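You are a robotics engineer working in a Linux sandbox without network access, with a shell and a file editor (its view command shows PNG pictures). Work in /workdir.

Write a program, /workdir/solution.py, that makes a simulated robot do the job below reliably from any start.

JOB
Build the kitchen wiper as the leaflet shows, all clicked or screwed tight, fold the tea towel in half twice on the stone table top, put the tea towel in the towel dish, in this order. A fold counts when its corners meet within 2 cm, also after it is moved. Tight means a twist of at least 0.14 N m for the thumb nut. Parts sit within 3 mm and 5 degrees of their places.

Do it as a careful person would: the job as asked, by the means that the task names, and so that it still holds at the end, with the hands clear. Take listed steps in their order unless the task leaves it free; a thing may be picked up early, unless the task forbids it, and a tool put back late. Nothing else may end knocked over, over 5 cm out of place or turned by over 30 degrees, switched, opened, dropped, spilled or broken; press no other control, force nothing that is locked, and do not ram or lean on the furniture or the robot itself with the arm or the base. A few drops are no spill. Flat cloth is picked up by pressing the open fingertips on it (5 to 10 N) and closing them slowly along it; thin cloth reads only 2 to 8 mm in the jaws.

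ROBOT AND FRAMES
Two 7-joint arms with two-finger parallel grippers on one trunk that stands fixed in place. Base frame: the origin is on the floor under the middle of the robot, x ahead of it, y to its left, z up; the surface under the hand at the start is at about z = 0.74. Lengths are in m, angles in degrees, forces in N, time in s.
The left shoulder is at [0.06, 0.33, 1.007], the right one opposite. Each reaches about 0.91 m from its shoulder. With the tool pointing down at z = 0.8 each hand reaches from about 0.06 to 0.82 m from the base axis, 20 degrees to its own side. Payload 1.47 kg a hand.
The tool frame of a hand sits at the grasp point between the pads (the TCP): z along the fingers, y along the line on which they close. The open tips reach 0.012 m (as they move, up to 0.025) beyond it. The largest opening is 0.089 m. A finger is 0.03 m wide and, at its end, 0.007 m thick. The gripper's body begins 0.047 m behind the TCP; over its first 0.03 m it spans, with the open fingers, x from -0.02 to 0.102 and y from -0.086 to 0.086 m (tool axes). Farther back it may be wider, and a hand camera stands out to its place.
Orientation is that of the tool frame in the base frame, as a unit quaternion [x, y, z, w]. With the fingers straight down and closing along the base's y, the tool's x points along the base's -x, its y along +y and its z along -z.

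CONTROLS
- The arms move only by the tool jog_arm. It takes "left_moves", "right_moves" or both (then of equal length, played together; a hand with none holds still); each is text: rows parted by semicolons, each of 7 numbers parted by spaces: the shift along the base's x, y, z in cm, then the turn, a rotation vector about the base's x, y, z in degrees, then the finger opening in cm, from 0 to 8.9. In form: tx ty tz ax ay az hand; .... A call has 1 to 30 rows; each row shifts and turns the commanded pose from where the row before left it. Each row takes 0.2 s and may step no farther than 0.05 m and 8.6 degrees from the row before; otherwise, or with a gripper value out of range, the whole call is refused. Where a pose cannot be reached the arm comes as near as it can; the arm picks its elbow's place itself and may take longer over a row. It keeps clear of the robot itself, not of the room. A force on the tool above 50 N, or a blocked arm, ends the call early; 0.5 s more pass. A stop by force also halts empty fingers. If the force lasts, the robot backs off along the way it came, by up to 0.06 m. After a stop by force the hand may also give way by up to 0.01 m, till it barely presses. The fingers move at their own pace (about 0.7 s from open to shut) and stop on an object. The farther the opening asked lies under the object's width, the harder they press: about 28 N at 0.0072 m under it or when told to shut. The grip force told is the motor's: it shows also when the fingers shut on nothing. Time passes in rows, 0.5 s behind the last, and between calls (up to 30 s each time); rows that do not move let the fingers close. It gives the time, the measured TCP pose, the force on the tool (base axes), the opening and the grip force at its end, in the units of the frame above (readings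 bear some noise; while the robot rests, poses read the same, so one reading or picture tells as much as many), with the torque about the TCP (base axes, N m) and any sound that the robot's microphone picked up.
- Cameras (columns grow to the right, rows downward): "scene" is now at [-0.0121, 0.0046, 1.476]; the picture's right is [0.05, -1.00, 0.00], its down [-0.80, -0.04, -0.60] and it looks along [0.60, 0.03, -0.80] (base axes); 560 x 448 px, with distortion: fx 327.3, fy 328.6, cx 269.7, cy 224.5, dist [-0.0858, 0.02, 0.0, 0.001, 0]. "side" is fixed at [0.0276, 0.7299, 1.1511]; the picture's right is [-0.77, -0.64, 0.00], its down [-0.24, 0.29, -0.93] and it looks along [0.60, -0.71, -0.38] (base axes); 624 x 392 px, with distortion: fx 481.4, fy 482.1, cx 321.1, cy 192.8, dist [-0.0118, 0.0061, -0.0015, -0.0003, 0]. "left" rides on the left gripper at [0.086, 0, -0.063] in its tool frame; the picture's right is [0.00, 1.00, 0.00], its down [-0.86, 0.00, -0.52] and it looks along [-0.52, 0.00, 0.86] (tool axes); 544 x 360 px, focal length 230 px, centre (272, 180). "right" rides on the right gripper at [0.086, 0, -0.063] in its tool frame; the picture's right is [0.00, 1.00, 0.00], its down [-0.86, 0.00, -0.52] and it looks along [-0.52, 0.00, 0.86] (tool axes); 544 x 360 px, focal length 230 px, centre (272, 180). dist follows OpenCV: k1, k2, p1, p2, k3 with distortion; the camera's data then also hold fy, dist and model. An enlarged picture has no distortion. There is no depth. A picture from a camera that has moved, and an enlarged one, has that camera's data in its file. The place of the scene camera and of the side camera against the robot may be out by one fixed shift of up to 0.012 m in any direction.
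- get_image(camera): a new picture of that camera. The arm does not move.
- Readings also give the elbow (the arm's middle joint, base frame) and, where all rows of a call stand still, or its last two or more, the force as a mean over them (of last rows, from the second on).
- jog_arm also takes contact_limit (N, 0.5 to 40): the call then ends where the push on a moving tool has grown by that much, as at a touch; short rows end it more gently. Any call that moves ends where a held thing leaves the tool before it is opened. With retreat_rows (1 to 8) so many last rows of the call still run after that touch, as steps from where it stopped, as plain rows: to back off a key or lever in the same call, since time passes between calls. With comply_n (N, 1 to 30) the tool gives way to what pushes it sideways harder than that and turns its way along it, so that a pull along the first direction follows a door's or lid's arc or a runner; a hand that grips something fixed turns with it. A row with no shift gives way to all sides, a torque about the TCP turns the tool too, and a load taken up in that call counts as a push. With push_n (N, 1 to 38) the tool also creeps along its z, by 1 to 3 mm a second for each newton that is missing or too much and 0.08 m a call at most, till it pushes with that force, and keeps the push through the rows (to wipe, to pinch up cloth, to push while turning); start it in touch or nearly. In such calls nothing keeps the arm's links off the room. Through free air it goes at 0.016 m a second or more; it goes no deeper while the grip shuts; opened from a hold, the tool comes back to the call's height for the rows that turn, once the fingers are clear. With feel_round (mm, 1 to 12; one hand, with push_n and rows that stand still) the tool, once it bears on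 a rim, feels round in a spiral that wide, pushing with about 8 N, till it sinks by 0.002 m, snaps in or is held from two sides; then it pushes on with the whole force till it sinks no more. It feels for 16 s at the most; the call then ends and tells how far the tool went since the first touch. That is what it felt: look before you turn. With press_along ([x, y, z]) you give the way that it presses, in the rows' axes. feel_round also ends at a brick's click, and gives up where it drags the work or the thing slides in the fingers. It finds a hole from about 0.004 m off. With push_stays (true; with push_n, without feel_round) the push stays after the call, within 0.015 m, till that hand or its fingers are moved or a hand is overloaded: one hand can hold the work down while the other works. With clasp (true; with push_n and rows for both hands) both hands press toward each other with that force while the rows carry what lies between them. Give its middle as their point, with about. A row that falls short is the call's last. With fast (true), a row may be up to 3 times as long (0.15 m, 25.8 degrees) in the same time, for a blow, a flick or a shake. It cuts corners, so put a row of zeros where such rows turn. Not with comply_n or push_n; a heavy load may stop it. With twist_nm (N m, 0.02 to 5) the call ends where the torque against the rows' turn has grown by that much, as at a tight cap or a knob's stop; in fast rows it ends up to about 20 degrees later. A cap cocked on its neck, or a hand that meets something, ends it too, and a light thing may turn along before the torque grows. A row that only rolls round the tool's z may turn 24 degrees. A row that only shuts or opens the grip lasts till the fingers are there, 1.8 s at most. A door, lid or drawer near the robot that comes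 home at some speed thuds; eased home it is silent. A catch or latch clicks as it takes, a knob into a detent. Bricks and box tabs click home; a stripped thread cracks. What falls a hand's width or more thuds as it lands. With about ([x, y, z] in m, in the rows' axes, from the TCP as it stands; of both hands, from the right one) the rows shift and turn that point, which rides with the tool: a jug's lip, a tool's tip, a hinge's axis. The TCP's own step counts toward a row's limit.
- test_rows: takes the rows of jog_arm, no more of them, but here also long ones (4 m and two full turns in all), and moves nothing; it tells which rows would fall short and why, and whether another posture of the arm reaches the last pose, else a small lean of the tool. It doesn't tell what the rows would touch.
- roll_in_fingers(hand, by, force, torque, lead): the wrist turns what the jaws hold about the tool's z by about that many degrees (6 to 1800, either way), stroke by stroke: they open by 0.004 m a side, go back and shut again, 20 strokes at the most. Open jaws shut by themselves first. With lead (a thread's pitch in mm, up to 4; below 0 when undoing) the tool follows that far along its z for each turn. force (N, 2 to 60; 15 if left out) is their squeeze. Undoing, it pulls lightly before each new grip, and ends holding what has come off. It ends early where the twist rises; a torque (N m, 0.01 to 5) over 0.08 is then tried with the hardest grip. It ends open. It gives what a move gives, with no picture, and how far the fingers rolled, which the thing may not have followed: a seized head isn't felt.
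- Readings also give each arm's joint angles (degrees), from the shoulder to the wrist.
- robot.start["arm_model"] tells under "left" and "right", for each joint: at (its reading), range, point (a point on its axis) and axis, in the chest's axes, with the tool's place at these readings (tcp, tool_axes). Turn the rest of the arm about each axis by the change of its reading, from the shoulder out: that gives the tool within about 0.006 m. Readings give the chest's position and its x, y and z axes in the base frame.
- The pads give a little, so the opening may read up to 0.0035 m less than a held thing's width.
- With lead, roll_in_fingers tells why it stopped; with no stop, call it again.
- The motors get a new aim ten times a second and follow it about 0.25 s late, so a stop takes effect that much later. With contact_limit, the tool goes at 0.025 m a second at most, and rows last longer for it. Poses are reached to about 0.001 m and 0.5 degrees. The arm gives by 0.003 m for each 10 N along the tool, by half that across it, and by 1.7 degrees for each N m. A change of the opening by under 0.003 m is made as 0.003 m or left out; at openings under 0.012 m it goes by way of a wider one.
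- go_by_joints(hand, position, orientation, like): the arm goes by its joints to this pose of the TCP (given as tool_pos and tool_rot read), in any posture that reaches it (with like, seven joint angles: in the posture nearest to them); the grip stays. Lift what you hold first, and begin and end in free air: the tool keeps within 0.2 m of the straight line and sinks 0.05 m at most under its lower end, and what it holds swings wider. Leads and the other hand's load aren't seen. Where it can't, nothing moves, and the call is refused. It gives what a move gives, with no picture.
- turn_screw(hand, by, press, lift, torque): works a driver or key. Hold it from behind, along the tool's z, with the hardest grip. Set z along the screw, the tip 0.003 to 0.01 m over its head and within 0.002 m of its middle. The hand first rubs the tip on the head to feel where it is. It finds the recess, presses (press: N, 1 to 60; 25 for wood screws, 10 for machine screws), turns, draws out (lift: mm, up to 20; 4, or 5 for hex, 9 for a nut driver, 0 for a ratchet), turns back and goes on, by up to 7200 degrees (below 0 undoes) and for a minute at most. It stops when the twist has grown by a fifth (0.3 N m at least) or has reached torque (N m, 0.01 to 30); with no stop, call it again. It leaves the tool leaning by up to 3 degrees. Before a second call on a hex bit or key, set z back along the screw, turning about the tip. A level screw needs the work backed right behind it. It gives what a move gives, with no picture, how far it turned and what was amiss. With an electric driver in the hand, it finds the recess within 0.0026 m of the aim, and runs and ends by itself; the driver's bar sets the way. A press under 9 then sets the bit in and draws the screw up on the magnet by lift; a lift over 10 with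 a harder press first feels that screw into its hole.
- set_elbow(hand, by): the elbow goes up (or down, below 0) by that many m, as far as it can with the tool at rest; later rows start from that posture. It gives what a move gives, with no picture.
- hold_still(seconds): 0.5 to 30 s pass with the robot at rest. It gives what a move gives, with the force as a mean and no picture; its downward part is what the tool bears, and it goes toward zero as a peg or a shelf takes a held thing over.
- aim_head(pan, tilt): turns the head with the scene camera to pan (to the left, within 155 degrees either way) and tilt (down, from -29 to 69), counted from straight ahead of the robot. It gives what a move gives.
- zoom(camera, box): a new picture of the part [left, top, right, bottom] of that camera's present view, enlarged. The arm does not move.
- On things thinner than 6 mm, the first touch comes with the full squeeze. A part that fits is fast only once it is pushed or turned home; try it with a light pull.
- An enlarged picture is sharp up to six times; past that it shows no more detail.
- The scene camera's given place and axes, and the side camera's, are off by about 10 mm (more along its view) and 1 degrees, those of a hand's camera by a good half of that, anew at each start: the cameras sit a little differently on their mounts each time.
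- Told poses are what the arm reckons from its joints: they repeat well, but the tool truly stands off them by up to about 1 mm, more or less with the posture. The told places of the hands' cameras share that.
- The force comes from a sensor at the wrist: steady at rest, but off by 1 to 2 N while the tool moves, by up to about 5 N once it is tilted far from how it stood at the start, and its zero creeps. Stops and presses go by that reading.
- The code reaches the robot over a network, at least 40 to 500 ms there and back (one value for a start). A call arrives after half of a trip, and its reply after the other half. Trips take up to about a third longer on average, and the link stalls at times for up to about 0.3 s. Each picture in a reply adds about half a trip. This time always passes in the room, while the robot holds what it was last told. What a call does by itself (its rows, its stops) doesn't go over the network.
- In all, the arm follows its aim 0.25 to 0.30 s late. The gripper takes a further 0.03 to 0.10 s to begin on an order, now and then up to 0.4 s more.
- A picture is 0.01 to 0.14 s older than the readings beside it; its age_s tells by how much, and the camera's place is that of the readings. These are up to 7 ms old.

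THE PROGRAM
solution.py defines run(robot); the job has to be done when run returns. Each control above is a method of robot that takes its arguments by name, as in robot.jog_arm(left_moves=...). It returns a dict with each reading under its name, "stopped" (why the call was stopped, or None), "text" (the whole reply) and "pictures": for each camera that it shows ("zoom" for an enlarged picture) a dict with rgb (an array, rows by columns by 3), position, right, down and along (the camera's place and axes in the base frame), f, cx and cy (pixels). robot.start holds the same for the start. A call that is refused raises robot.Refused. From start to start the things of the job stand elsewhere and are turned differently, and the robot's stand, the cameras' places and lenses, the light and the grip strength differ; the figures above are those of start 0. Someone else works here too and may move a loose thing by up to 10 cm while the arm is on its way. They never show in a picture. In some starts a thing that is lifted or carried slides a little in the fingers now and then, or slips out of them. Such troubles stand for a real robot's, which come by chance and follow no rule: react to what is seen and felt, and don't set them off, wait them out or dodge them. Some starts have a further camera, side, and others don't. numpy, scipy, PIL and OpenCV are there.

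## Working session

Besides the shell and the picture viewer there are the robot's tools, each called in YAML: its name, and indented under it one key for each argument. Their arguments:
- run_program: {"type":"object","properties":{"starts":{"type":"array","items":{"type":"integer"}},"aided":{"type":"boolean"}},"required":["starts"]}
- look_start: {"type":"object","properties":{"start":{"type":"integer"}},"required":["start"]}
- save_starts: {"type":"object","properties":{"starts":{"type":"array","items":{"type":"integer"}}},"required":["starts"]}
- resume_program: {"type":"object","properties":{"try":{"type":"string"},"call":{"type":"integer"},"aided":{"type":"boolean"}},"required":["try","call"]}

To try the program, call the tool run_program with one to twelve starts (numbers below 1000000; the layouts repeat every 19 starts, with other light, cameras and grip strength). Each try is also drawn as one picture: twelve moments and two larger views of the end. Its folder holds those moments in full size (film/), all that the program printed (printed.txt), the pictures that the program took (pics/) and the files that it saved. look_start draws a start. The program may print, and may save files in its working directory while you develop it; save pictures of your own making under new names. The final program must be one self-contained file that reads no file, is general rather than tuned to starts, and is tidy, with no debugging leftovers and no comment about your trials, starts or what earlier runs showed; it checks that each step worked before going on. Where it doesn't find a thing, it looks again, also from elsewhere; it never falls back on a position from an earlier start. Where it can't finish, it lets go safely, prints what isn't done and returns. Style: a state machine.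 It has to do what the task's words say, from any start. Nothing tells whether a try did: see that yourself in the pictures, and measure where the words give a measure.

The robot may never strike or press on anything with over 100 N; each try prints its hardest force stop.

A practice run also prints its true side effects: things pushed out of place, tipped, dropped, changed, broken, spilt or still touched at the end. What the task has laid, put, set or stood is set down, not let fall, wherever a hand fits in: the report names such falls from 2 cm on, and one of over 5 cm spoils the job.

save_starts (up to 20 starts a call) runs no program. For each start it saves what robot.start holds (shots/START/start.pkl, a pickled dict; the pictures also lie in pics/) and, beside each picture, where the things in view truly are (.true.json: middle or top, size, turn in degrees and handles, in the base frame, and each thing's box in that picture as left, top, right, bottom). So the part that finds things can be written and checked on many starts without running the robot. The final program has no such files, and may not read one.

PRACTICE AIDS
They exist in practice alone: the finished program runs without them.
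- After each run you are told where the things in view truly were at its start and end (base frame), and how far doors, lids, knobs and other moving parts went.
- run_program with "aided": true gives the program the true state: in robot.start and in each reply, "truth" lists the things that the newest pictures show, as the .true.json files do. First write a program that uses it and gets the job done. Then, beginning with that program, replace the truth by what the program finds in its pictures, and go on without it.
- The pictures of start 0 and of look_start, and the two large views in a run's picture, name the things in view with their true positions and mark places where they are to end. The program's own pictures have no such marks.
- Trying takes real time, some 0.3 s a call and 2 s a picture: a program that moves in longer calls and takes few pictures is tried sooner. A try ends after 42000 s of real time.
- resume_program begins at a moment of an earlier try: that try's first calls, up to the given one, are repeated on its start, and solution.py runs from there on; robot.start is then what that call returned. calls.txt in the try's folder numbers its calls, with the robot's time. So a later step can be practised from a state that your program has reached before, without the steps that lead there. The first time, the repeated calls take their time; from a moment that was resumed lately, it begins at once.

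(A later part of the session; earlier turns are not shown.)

```bash
cd /workdir/dev; ls; wc -l p*.py; cat mk.sh; cat xo.py; cat xdev.py xj.py xk.py
```

```text
after.py
g1.pkl
g2.pkl
geo.pkl
geo1.py
geo2.py
geo3.py
geo4.py
kin.py
lg.sh
lib.py
mk.sh
mont.py
old4
old5
p0_head.py
p1_motion.py
p2_vision.py
p3_parts.py
p4_bench.py
p5_hands.py
p6_wiper.py
p70_cloth.py
p71_towel.py
p72_fold.py
p8_survey.py
p9_job.py
res.sh
sub.py
sumry.sh
t_a.py
t_b.py
t_c.py
t_cl.py
t_d.py
t_d2.py
t_det.py
t_dish.py
t_e.py
t_env.py
t_f.py
t_fake.py
t_ff.py
t_g.py
t_geo.py
t_h.py
t_h2.py
t_h3.py
t_i.py
t_j.py
t_k.py
t_lay.py
t_site.py
t_sp.py
t_tow.py
t_tw0.py
t_tw1.py
x1.py
x2.py
x3.py
x4.py
x5.py
x6.py
x7.py
x8.py
x_base.py
xdev.py
xe.py
xh.py
xj.py
xk.py
xl.py
xo.py
xs.py
xt.py
   101 p0_head.py
   255 p1_motion.py
   248 p2_vision.py
   415 p3_parts.py
   213 p4_bench.py
   252 p5_hands.py
   331 p6_wiper.py
   172 p70_cloth.py
   475 p71_towel.py
   369 p72_fold.py
    79 p8_survey.py
   220 p9_job.py
  3130 total
#!/bin/bash
# mk.sh files... ; CK=path embeds a checkpoint
cd /workdir/dev; cat p[0-9]*.py "$@" > ../solution.py
if [ $# -gt 0 ]; then if [ -n "$CK" ]; then echo "CK='$(base64 -w0 /workdir/runs/$CK)'" >> ../solution.py; else echo "CK=None" >> ../solution.py; fi; fi
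python3 -m py_compile ../solution.py
SHOTS=False; DRAW=False; STOP=[None,0,False]; FIRST=None; TMAX=800


# ---- dev wrapper
import pickle, sys, io, base64, types, re, time
np.set_printoptions(precision=4,suppress=True,linewidth=200)
def truth(b,name): return [t for t in b.readings.get('truth',[]) if t['name']==name]
def extra(r):
    t=' | '.join(l for l in r['text'].split('\n') if not any(l.startswith(k) for k in('left_','right_','chest','head pan','time_s','truth')) and 'joints allow' not in l)
    return t.replace('the force on the tool changed by as much as was asked; the commanded pose now lies on the row\'s line, as far along as the tool got','TOUCH')
COUNT=[0]
LOG=open('log.txt','w')
def log(*a):
    print(*a,file=LOG); LOG.flush()
_call=Body.call
def _logged(self,control,**k):
    r=_call(self,control,**k)
    self.count=COUNT[0]=getattr(self,'count',0)+1
    if control in('zoom','get_image'):
        log(self.count,control,k.get('camera'),k.get('box')); return r
    sides=[s for s in('left','right') if s+'_moves' in k or k.get('hand')==s]
    o={a:b for a,b in k.items() if not a.endswith('_moves') and a not in('hand','like','orientation','position')}
    for s in sides:
        a=getattr(self,s); y,l=yaw_and_lean(a.pose)
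        log(self.count,'t%.1f'%r['time_s'],control[:4],s[0],k.get(s+'_moves','').count(';')+1,o or '',a.pose.pos,'y%.1f l%.1f'%(y,np.linalg.norm(l)),'F',a.force.round(1),'Tz',a.reading('torque')[2],'g',a.width,a.reading('finger_force'),'J%.0f/%.0f'%tuple(a.reading('joint angles')[0:3:2]),extra(r))
    return r
Body.call=_logged
_fit=fit_shape
def draw(view,items,name):
    if not DRAW: return
    im=np.clip(view.colour*140,0,255).astype(np.uint8); im=cv2.resize(im,None,fx=1.5,fy=1.5,interpolation=cv2.INTER_CUBIC)
    for shape,frame,*bl in items:
        for p in view.outline(shape,frame,*bl)[3]:
            cv2.circle(im,tuple(np.round(((p+0.5)*1.5-0.5)*8).astype(int).tolist()),6,(0,255,0),-1,cv2.LINE_AA,3)
    cv2.imwrite(name,im[...,::-1])
def _kinds(): return {'dish':DISH,**{'k%d'%i:k for i,k in enumerate(KINDS)},**{'w%d'%i:k for i,k in enumerate(WORK_KINDS) if i},**{'s%d'%i:k for i,k in enumerate(SEATS)}}
def _module():
    m=types.ModuleType(__name__); m.__dict__.update(globals()); sys.modules[__name__]=m
def save(obj,body,tag=''):
    _module(); ids={id(v):k for k,v in _kinds().items()}; ids[id(body.robot)]='robot'
    class P(pickle.Pickler):
        def persistent_id(s,o): return ids.get(id(o))
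    body.readings.pop('pictures',None)
    with open('ck%04d.pkl'%body.count,'wb') as f: P(f).dump(obj)
    log('CHECKPOINT',body.count,tag)
def load(path,robot):
    _module(); table={**_kinds(),'robot':robot}
    class U(pickle.Unpickler):
        def persistent_load(s,k): return table[k]
    return U(io.BytesIO(base64.b64decode(path))).load()
def report(b,bench):
    for p in bench.things:
        t=[t for t in truth(b,p.kind.name) if distance(t['centre'],p.middle)<0.04]
        log('  ',p.kind.name,p.frame.pos,round(p.frame.yaw,1),round(p.merit,2),[(x['centre'],x['yaw'],x['tilt']) for x in t])
import traceback
SHOT=[0]
def corners(b):
    t=truth(b,'tea towel')
    return (np.array(t[0]['own_corners']),t[0]) if t else (None,None)
def shot(b,tag):
    if not SHOTS: return
    SHOT[0]+=1; cam='side' if 'side' in b.robot.start['pictures'] and SHOTS=='side' else 'scene'
    v=View(b.call('get_image',camera=cam)['pictures'][cam]); c,t=corners(b)
    if c is not None: log('CORNERS',tag,((c-[0,0,0.74])*1000).round().astype(int).tolist(),'tip',(tip_of(b.right.pose)*1000-[0,0,740]).round(),b.right.width)
    p=np.mean([a.pose.pos for a in b.arms if a.holds_something] or [b.right.pose.pos],axis=0)
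    if c is not None: p=(p+c.mean(axis=0))/2
    u=v.project(p); w=min(0.25*v.focal/v.camera.local(p)[2],v.size[1]/1.6-1); h=w*.8
    u=np.clip(u,[w,h],v.size-[w,h]); pic=b.call('zoom',camera=cam,box=[round(u[0]-w),round(u[1]-h),round(u[0]+w),round(u[1]+h)])['pictures']['zoom']
    cv2.imwrite('s%02d_%s.png'%(SHOT[0],tag),cv2.resize(np.asarray(pic['rgb'])[...,2::-1],(480,384),interpolation=cv2.INTER_AREA))
def gaps(b,tag,haul):
    if 'truth' not in b.robot.start: return
    b.call('get_image',camera='scene'); c,t=corners(b); tip=tip_of(b.right.pose); d=truth(b,'towel dish')
    if c is None: return
    D=max(np.linalg.norm(p-q) for p in c for q in c)
    log('LAY',tag,'max %.0f'%(D*1000),'ahead',((c-tip)@heading(haul.course)*1000).round(),'side',((c-tip)@heading(haul.course+90)*1000).round(),'z',((c[:,2]-0.74)*1000).round(),b.right.width,d and d[0].get('top',d[0].get('centre'))[:2])
def seen(b,cl):
    try: _seen(b,cl)
    except Exception: log(traceback.format_exc())
def _seen(b,cl):
    SHOT[0]+=1; pl=cl.plan; im=np.clip(pl.raw*200,0,255).astype(np.uint8); im[~pl.seen]=0
    for q in pl.pixels(cl.outline[::2]).round().astype(int): im[q[1],q[0]]=(255,255,0)
    P=lambda p:tuple(pl.pixels(p).round().astype(int).tolist())
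    for k in cl.corners:
        cv2.line(im,P(k.pos),P(k.pos+0.02*k.onward),(255,0,0),1); cv2.line(im,P(k.pos),P(k.pos+0.02*k.backward),(0,0,255),1)
    c,t=corners(b); txt='%.2f '%cl.lies_open
    if t:
        for i,q in enumerate(c): cv2.circle(im,P(q),2,[(255,0,0),(0,255,255),(0,0,255),(255,0,255)][i],-1)
        D=lambda i,j:round(1000*np.linalg.norm(c[i]-c[j])); d=[D(0,1),D(2,3),D(1,2),D(0,3),D(0,2),D(1,3)]
        log('RESULT seen',cl.middle[:2].round(3),'open %.2f/%.2f'%(cl.lies_open,t['lies_open']),'merits',[(round(float(k.merit),2),round(1000*distance(k.pos,cl.outline[cl.nearest(k.pos)]),1)) for k in cl.corners],'edges',len(cl.edges),'true',d,'top',round(t['top_z']*1000-740)); txt+=str(d)
    else: log('RESULT seen',cl.middle[:2].round(3),'open %.2f/0'%cl.lies_open,'merits',[round(float(k.merit),2) for k in cl.corners])
    np.savez_compressed('s%02d_plan.npz'%SHOT[0],raw=np.clip(pl.raw*160,0,255).astype(np.uint8),colour=np.clip(pl.colour*160,0,255).astype(np.uint8),seen=pl.seen,mask=cl.mask,low=pl.low,z=pl.z,true=c if t else 0)
    for k in cl.bends: cv2.circle(im,P(k.pos),4,(255,128,0),1)
    m=np.array(P(cl.middle)); h=240; im=np.pad(im,((h,h),(h,h),(0,0)))[m[1]+20:m[1]+2*h-20,m[0]:m[0]+2*h]
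    im=np.ascontiguousarray(im[::-1,::-1]); cv2.putText(im,txt,(4,434),0,0.5,(255,0,0),1); cv2.imwrite('s%02d_seen.png'%SHOT[0],im[...,::-1])
def _wrap(name):
    f=getattr(Job,name)
    def g(self):
        if name in CKS and hasattr(self.body,'count'):
            keep=self.folder.fingers.cloth; self.folder.fingers.cloth=None; save(self,self.body,name); self.folder.fingers.cloth=keep
        log('STATE',name,self.builder.step,self.part.kind.name if self.part and name in('shift_part','take_part') else '')
        if name in('spread_towel','smooth_towel') and self.body.readings['time_s']>TMAX: print('TMAX'); return State.GIVE_UP
        if name==STOP[0]:
            STOP[1]-=1
            if STOP[1]<0: return State.DONE
        try: r=f(self)
        except Setback as e:
            log('SETBACK',e)
            if STOP[2]: shot(self.body,'setback'); print(e); return State.DONE
            raise
        if name in('survey','recover'): report(self.body,self.bench)
        return r
    setattr(Job,name,g)
CKS=('plan','recover','look_at_towel','set_wiper_aside','find_dish')
for _s in State:
    if hasattr(Job,_s.name.lower()) and _s.name!='GIVE_UP': _wrap(_s.name.lower())
def run(robot):
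    job=load(CK,robot) if CK else Job(robot)
    if CK:
        job.state=State[job.state.name]
        if not hasattr(job.bench,'left_end') or job.bench.left_end is None: job.bench.left_end=0.62
        if not isinstance(job.bench.dish,Part): job.bench.dish=Part(DISH,Frame.level(at_height(job.bench.dish.mean(axis=0),TABLE_Z)))
        if not hasattr(job,'folder'): job.folder=Folder(job.hands)
        for a,b in ((job,Job.__new__(Job)),(job.folder,Folder(job.hands))):
            for k,v in b.__dict__.items(): a.__dict__.setdefault(k,v)
        job.__dict__.setdefault('towel_looks',0); job.__dict__.setdefault('wiper_is_aside',(FIRST or job.state.name) in ('FIND_DISH','LOOK_AT_TOWEL'))
        if FIRST: job.state=State[FIRST]
    job.run()
def views(b,tag):
    """pictures of the held towel from the other hand"""
    L=b.left; tip=tip_of(b.right.pose); y=yaw_and_lean(b.right.pose)[0]
    SHOT[0]+=1; pic=b.call('get_image',camera='right')['pictures']['right']
    cv2.imwrite('s%02d_%s.png'%(SHOT[0],tag),cv2.resize(np.asarray(pic['rgb'])[...,2::-1],(544,360),interpolation=cv2.INTER_AREA))
def _skip(self):
    """dev: throw the parts off the table instead of building"""
    b,H=self.bench,self.hands; b.parts.append(b.work); b.work=None
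    todo=sorted(b.parts,key=lambda p:p.middle[0])
    for p in todo+todo:
        if not any(p is q for q in b.parts): continue
        try:
            g=self.builder.fetching_grasp(p); a=g.arm
            H.go(a,g.tool.raised(HOVER),min(g.opening+0.006,0.089)); a.move(g.tool.raised(0.001),step=0.015); a.stay(opening=0.0)
            yaw=a.azimuth([0.2,0,0])+a.roll(g.tool) if p.kind.is_round else None
            if yaw is None:
                y0=yaw_and_lean(g.tool)[0]; long=p.frame.yaw+(90 if p.kind is HANDLE else 0)
                yaw=min((y0+wrap(90-long,180)+k for k in (0,180)),key=lambda y:abs(a.roll(tool_frame([0.2,0,0.85],y))-180))
            a.move(a.within_reach(a.aim.raised(0.09)),b.leaflet.kept_away(a.within_reach(a.aim.raised(0.09))),tool_frame([max(b.front-0.1,0.19),0.03,0.85],yaw)); a.stay(opening=0.06)
            b.parts=[q for q in b.parts if q is not p]
            if a.is_contorted or not a.has_arrived(): H.park(a)
        except Setback as e:
            log('skip',p.kind.name,e)
            for a in self.body.arms: H.get_clear(a); H.park(a)
    self.builder.step=len(SEATS); b.work=Part(WORK_KINDS[-1],Frame.level([b.front+0.2,b.left_end-0.22,TABLE_Z],0))
    self.wiper_is_aside=True
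    return State.FIND_DISH
Job.plan=_skip
```

```bash
cd /workdir/dev; cat p0_head.py p1_motion.py
```

```text
"""Build the kitchen wiper, fold the tea towel twice and put it in the towel dish."""
import collections
import enum
import functools
import itertools
import math
import re
from dataclasses import dataclass, field, replace

import cv2
import numpy as np
from scipy import ndimage, optimize, spatial
from scipy.spatial.transform import Rotation

TABLE_Z = 0.74
MM = 0.001
UP = np.array([0.0, 0.0, 1.0])


class Setback(Exception):
    """A step did not work; the state machine may look again and repeat it."""


class Lost(Setback):
    """A part is not where it should be."""


def unit(vector):
    vector = np.asarray(vector, float)
    return vector / max(np.linalg.norm(vector), 1e-12)


def distance(a, b):
    """Distance of two points as seen from above."""
    return math.hypot(a[0] - b[0], a[1] - b[1])


def wrap(angle, period=360.0):
    return (angle + period / 2) % period - period / 2


def heading(angle):
    return np.array([math.cos(math.radians(angle)), math.sin(math.radians(angle)), 0.0])


def bearing(vector):
    return math.degrees(math.atan2(vector[1], vector[0]))


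def at_height(point, z):
    return np.array([point[0], point[1], z])


def turn_z(angle):
    return Rotation.from_euler("z", angle, degrees=True).as_matrix()


def turn_by(rotation_vector):
    return Rotation.from_rotvec(rotation_vector, degrees=True).as_matrix()


def rotation_vector(matrix):
    return Rotation.from_matrix(matrix).as_rotvec(degrees=True)


@dataclass(frozen=True)
class Frame:
    """Place and axes of a thing, a tool or a camera."""

    pos: np.ndarray
    axes: np.ndarray = field(default_factory=lambda: np.eye(3))

    @classmethod
    def level(cls, pos, yaw=0.0):
        return cls(np.array(pos, float), turn_z(yaw))

    @property
    def yaw(self):
        return bearing(self.axes[:, 0])

    @property
    def tilt(self):
        return math.degrees(math.acos(min(1.0, abs(self.axes[2, 2]))))

    def world(self, points):
        return np.asarray(points, float) @ self.axes.T + self.pos

    def local(self, points):
        return (np.asarray(points, float) - self.pos) @ self.axes

    def inverse(self):
        return Frame(-self.pos @ self.axes, self.axes.T)

    def shifted(self, shift):
        return Frame(self.pos + shift, self.axes)

    def raised(self, height):
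        return self.shifted(height * UP)

    def __matmul__(self, other):
        return Frame(self.world(other.pos), self.axes @ other.axes)


# ---------------------------------------------------------------- arms

FINGERS_DOWN = np.diag([-1.0, 1.0, -1.0])
WIDE_OPEN = 0.089
CAMERA_IN_TOOL = np.array([0.086, 0.0, -0.063])
ROW_SHIFT, ROW_TURN, MAX_ROWS = 0.045, 8.0, 30
ROLL_MARGIN = 28.0
UPPER_ARM, FOREARM, WRIST, HAND = 0.297, 0.351, 0.076, 0.247
GIVE, STRETCH = 0.00047, 0.00012  # m for each N of a push: along the fingers, and outwards


def tool_frame(pos, yaw, lean=(0.0, 0.0, 0.0)):
    """Fingers down, the hand camera looking along `yaw`, then leant by a rotation vector."""
    return Frame(np.array(pos, float), turn_by(lean) @ turn_z(yaw) @ FINGERS_DOWN)


def yaw_and_lean(tool):
    fingers = tool.axes[:, 2]
    lean = unit(np.cross(-UP, fingers)) * math.degrees(math.acos(np.clip(-fingers[2], -1, 1)))
    return bearing(-(turn_by(-lean) @ tool.axes)[:, 0]), lean


def lean_towards(direction, angle):
    """The lean that points the fingers this far out of the vertical, along a bearing."""
    return angle * heading(direction - 90.0)


def tip_length(opening):
    """How far the fingertips reach beyond the tool's grasp point."""
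    return np.interp(opening, [0.0, 0.016, 0.03, 0.048, 0.07, 0.089],
                     [0.0247, 0.025, 0.0246, 0.023, 0.0186, 0.0122])


class Arm:
    """One arm with its gripper. It keeps track of the pose that it was last told."""

    def __init__(self, body, side):
        self.body, self.side = body, side
        self.model = {key: np.array(value, float)
                      for key, value in body.robot.start["arm_model"][side].items()}
        self.chest = Frame(np.array(body.readings["chest position"], float),
                           np.array(body.readings["chest axes"], float).T)
        self.shoulder = self.chest.world(self.model["point"][0])
        self.aim = self.pose
        self.opening = min(self.width, WIDE_OPEN)

    def reading(self, name):
        return self.body.readings[f"{self.side}_{name}"]

    @property
    def pose(self):
        return Frame(np.array(self.reading("tool_pos"), float),
                     Rotation.from_quat(self.reading("tool_rot")).as_matrix())

    @property
    def width(self):
        return self.reading("grip_width")

    @property
    def holds_something(self):
        return self.reading("finger_force") > 2 and self.width > self.opening + 0.5 * MM

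    @property
    def force(self):
        return np.array(self.reading("contact_force"), float)

    @property
    def torque(self):
        return np.array(self.reading("torque"), float)

    @property
    def is_contorted(self):
        """Whether the joints have drifted away from the plain posture with the elbow up."""
        _, _, upper_arm, _, forearm, wrist, _ = self.reading("joint angles")
        return max(abs(upper_arm), abs(forearm)) > 50 or wrist < 5

    def azimuth(self, point):
        return bearing(np.asarray(point) - self.shoulder)

    def roll(self, tool):
        """The hand's yaw against the arm's direction; the wrist cannot turn through 0."""
        return (yaw_and_lean(tool)[0] - self.azimuth(tool.world([0, 0, -0.25]))) % 360.0

    def spare_reach(self, tool):
        """How much farther the arm could stretch at this pose; below 0 it cannot take it."""
        if not ROLL_MARGIN <= self.roll(tool) <= 360.0 - ROLL_MARGIN:
            return -1.0
        fingers = tool.axes[:, 2]
        to_wrist = tool.pos - HAND * fingers - self.shoulder
        along = to_wrist @ fingers
        across = np.linalg.norm(to_wrist - along * fingers) - WRIST
        return UPPER_ARM + FOREARM - math.hypot(along, across)

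    def within_reach(self, tool):
        """The pose, drawn towards the shoulder as far as it lies beyond the arm's reach."""
        spare = self.spare_reach(tool)
        return tool.shifted(1.3 * spare * heading(self.azimuth(tool.pos))) if -1 < spare < 0 else tool

    def balls(self, tool):
        """Middles of balls that together cover the forearm and the hand, with the elbow up."""
        fingers = tool.axes[:, 2]
        flange = tool.pos - HAND * fingers
        wrist = flange - WRIST * unit(np.cross(np.cross(fingers, flange - self.shoulder), fingers))
        line, length = unit(wrist - self.shoulder), np.linalg.norm(wrist - self.shoulder)
        along = (UPPER_ARM ** 2 - FOREARM ** 2 + length ** 2) / (2 * length)
        elbow = self.shoulder + along * line + math.sqrt(max(UPPER_ARM ** 2 - along ** 2, 0)) * unit(UP - line[2] * line)
        return np.vstack([np.linspace(elbow, wrist, 7), np.linspace(flange, tool.pos - 0.08 * fingers, 4),
                          tool.world([[0.06, 0, -0.09], [0, 0.008, -0.07], [0, -0.008, -0.07]])])

    def poses_between(self, start, goal, step, least=1):
        (yaw, lean), (goal_yaw, goal_lean) = yaw_and_lean(start), yaw_and_lean(goal)
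        turn = wrap(goal_yaw - yaw)
        turn += 360.0 * round((self.roll(goal) - self.roll(start) - turn) / 360.0)
        angle = math.hypot(turn, np.linalg.norm(goal_lean - lean)) * (1 + start.tilt / 200)
        count = max(least, math.ceil(np.linalg.norm(goal.pos - start.pos) / step),
                    math.ceil(angle / ROW_TURN))
        return [tool_frame(start.pos + t * (goal.pos - start.pos), yaw + t * turn,
                           lean + t * (goal_lean - lean))
                for t in np.arange(1, count + 1) / count]

    def path(self, goals, step=ROW_SHIFT):
        """Poses, a row apart, through the goals; each goal is held for a row."""
        poses = [self.aim]
        for goal in goals:
            poses += self.poses_between(poses[-1], goal, step) + [goal]
        return poses[1:-1]

    def rows(self, poses, openings=None):
        text = []
        for before, after, opening in zip([self.aim] + poses, poses, openings or itertools.repeat(self.opening)):
            numbers = [*100 * (after.pos - before.pos),
                       *rotation_vector(after.axes @ before.axes.T), 100 * opening]
            text.append(" ".join(f"{number:.4f}" for number in numbers))
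        return "; ".join(text)

    def move(self, *goals, step=ROW_SHIFT, opening=None, **options):
        if opening is not None:
            self.opening = min(opening, WIDE_OPEN)
        return self.body.play({self: self.path(goals, step)}, **options)

    def stay(self, rows=1, opening=None, **options):
        if opening is not None:
            self.opening = min(opening, WIDE_OPEN)
        return self.body.play({self: [self.aim] * rows}, **options)

    def has_arrived(self):
        """After a move through free air: whether the hand is where it was sent."""
        pose = self.pose
        arrived = np.linalg.norm(pose.pos - self.aim.pos) < 0.006
        share = 0.3 if arrived else 1.0
        self.aim = Frame(self.aim.pos + share * (pose.pos - self.aim.pos),
                         turn_by(share * rotation_vector(pose.axes @ self.aim.axes.T)) @ self.aim.axes)
        return arrived

    def reach(self, *goals, **options):
        """Move through free air, and insist on arriving."""
        if self.move(*goals, **options)["stopped"] or not self.has_arrived():
            raise Setback(f"the {self.side} hand did not get where it was sent")

    def lower(self, goal, limit, step=0.005):
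        """Go towards the goal until a touch; returns the height that is left."""
        self.move(goal, step=step, contact_limit=limit)
        return self.pose.pos[2] - goal.pos[2]

    def come_down_to(self, goal):
        """Descend to the goal and make up for what the joints' friction keeps it off."""
        self.reach(goal, step=0.006)
        pose = self.pose
        self.move(Frame(2 * goal.pos - at_height(pose.pos, goal.pos[2]), goal.axes @ pose.axes.T @ goal.axes))

    def drawn_in(self, force):
        """The shift that makes up for how the arm stretches outwards when it pushes down."""
        return -STRETCH * force * heading(self.azimuth(self.aim.pos))

    def push(self, force, before=0.0, rows=3, **options):
        """Raise the push along the fingers to this force."""
        poses = [self.aim.shifted(self.drawn_in(force - before) * row / rows) for row in range(1, rows + 1)]
        return self.body.play({self: poses}, push_n=force, **options)

    def shut_slowly(self, force, step=0.004):
        """Shut the fingers bit by bit while they push with this force."""
        openings = [*np.arange(self.opening - step, 0.012, -step), 0.0, 0.0]
        moves = self.rows([self.aim] * len(openings), openings)
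        self.body.call("jog_arm", push_n=force, **{f"{self.side}_moves": moves})
        self.aim, self.opening = self.pose, 0.0

    def spin(self, angle, rate=23.0, **options):
        """Roll about the fingers, clockwise as seen from above, by `rate` degrees a row."""
        turns = np.linspace(0, angle, math.ceil(abs(angle) / rate) + 1)[1:] if angle else [0.0]
        return self.body.play({self: [self.aim @ Frame.level([0, 0, 0], turn) for turn in turns]}, **options)

    def back_off(self, height):
        """Rise from a push, which leaves the commanded pose an unknown way under the tool."""
        goal = self.pose.raised(height)
        self.move(self.aim.raised(height))
        self.aim = self.pose
        if goal.pos[2] - self.pose.pos[2] > 3 * MM:
            self.move(goal)

    def take_posture(self, goal):
        """Go to the goal by the joints, into the posture with the elbow up."""
        sign = self.model["axis"][0][2]
        roll = self.roll(goal) - 180.0
        like = [sign * self.azimuth(goal.pos), 0.0, 0.0, 120.0, 0.0, 60.0, -sign * roll]
        self.body.call("go_by_joints", hand=self.side, position=goal.pos.tolist(), like=like,
                       orientation=Rotation.from_matrix(goal.axes).as_quat().tolist())
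        self.aim = goal if np.linalg.norm(self.pose.pos - goal.pos) < 3 * MM else self.pose


class Body:
    """The robot's controls and its latest readings."""

    def __init__(self, robot):
        self.robot = robot
        self.readings = dict(robot.start)
        self.sounds = []
        self.left, self.right = Arm(self, "left"), Arm(self, "right")
        self.arms = (self.left, self.right)

    def other(self, arm):
        return self.right if arm is self.left else self.left

    def call(self, control, **arguments):
        try:
            reply = getattr(self.robot, control)(**arguments)
        except self.robot.Refused as refusal:
            raise Setback(f"{control} was refused: {refusal}") from refusal
        self.readings.update(reply)
        self.sounds += re.findall("heard: (.*)", reply["text"])
        return reply

    def move_together(self, stages, step=ROW_SHIFT, **options):
        """Move the arms in step through stages; each stage gives a pose for each of them."""
        paths = {arm: [arm.aim] for arm in stages[0]}
        for stage in stages:
            count = max(len(arm.poses_between(paths[arm][-1], goal, step)) for arm, goal in stage.items())
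            for arm, goal in stage.items():
                paths[arm] += arm.poses_between(paths[arm][-1], goal, step, count)
        return self.play({arm: poses[1:] for arm, poses in paths.items()}, **options)

    def play(self, paths, **options):
        """Play a list of poses for one arm or for both, until its end or a stop."""
        length = max(map(len, paths.values()))
        paths = {arm: poses + poses[-1:] * (length - len(poses)) for arm, poses in paths.items()}
        for first in range(0, length, MAX_ROWS):
            parts = {arm: poses[first:first + MAX_ROWS] for arm, poses in paths.items()}
            moves = {f"{arm.side}_moves": arm.rows(poses) for arm, poses in parts.items()}
            reply = self.call("jog_arm", **moves, **options)
            for arm, poses in parts.items():
                arm.aim = arm.pose if reply["stopped"] or "push_n" in options else poses[-1]
            if reply["stopped"]:
                break
        return reply
```

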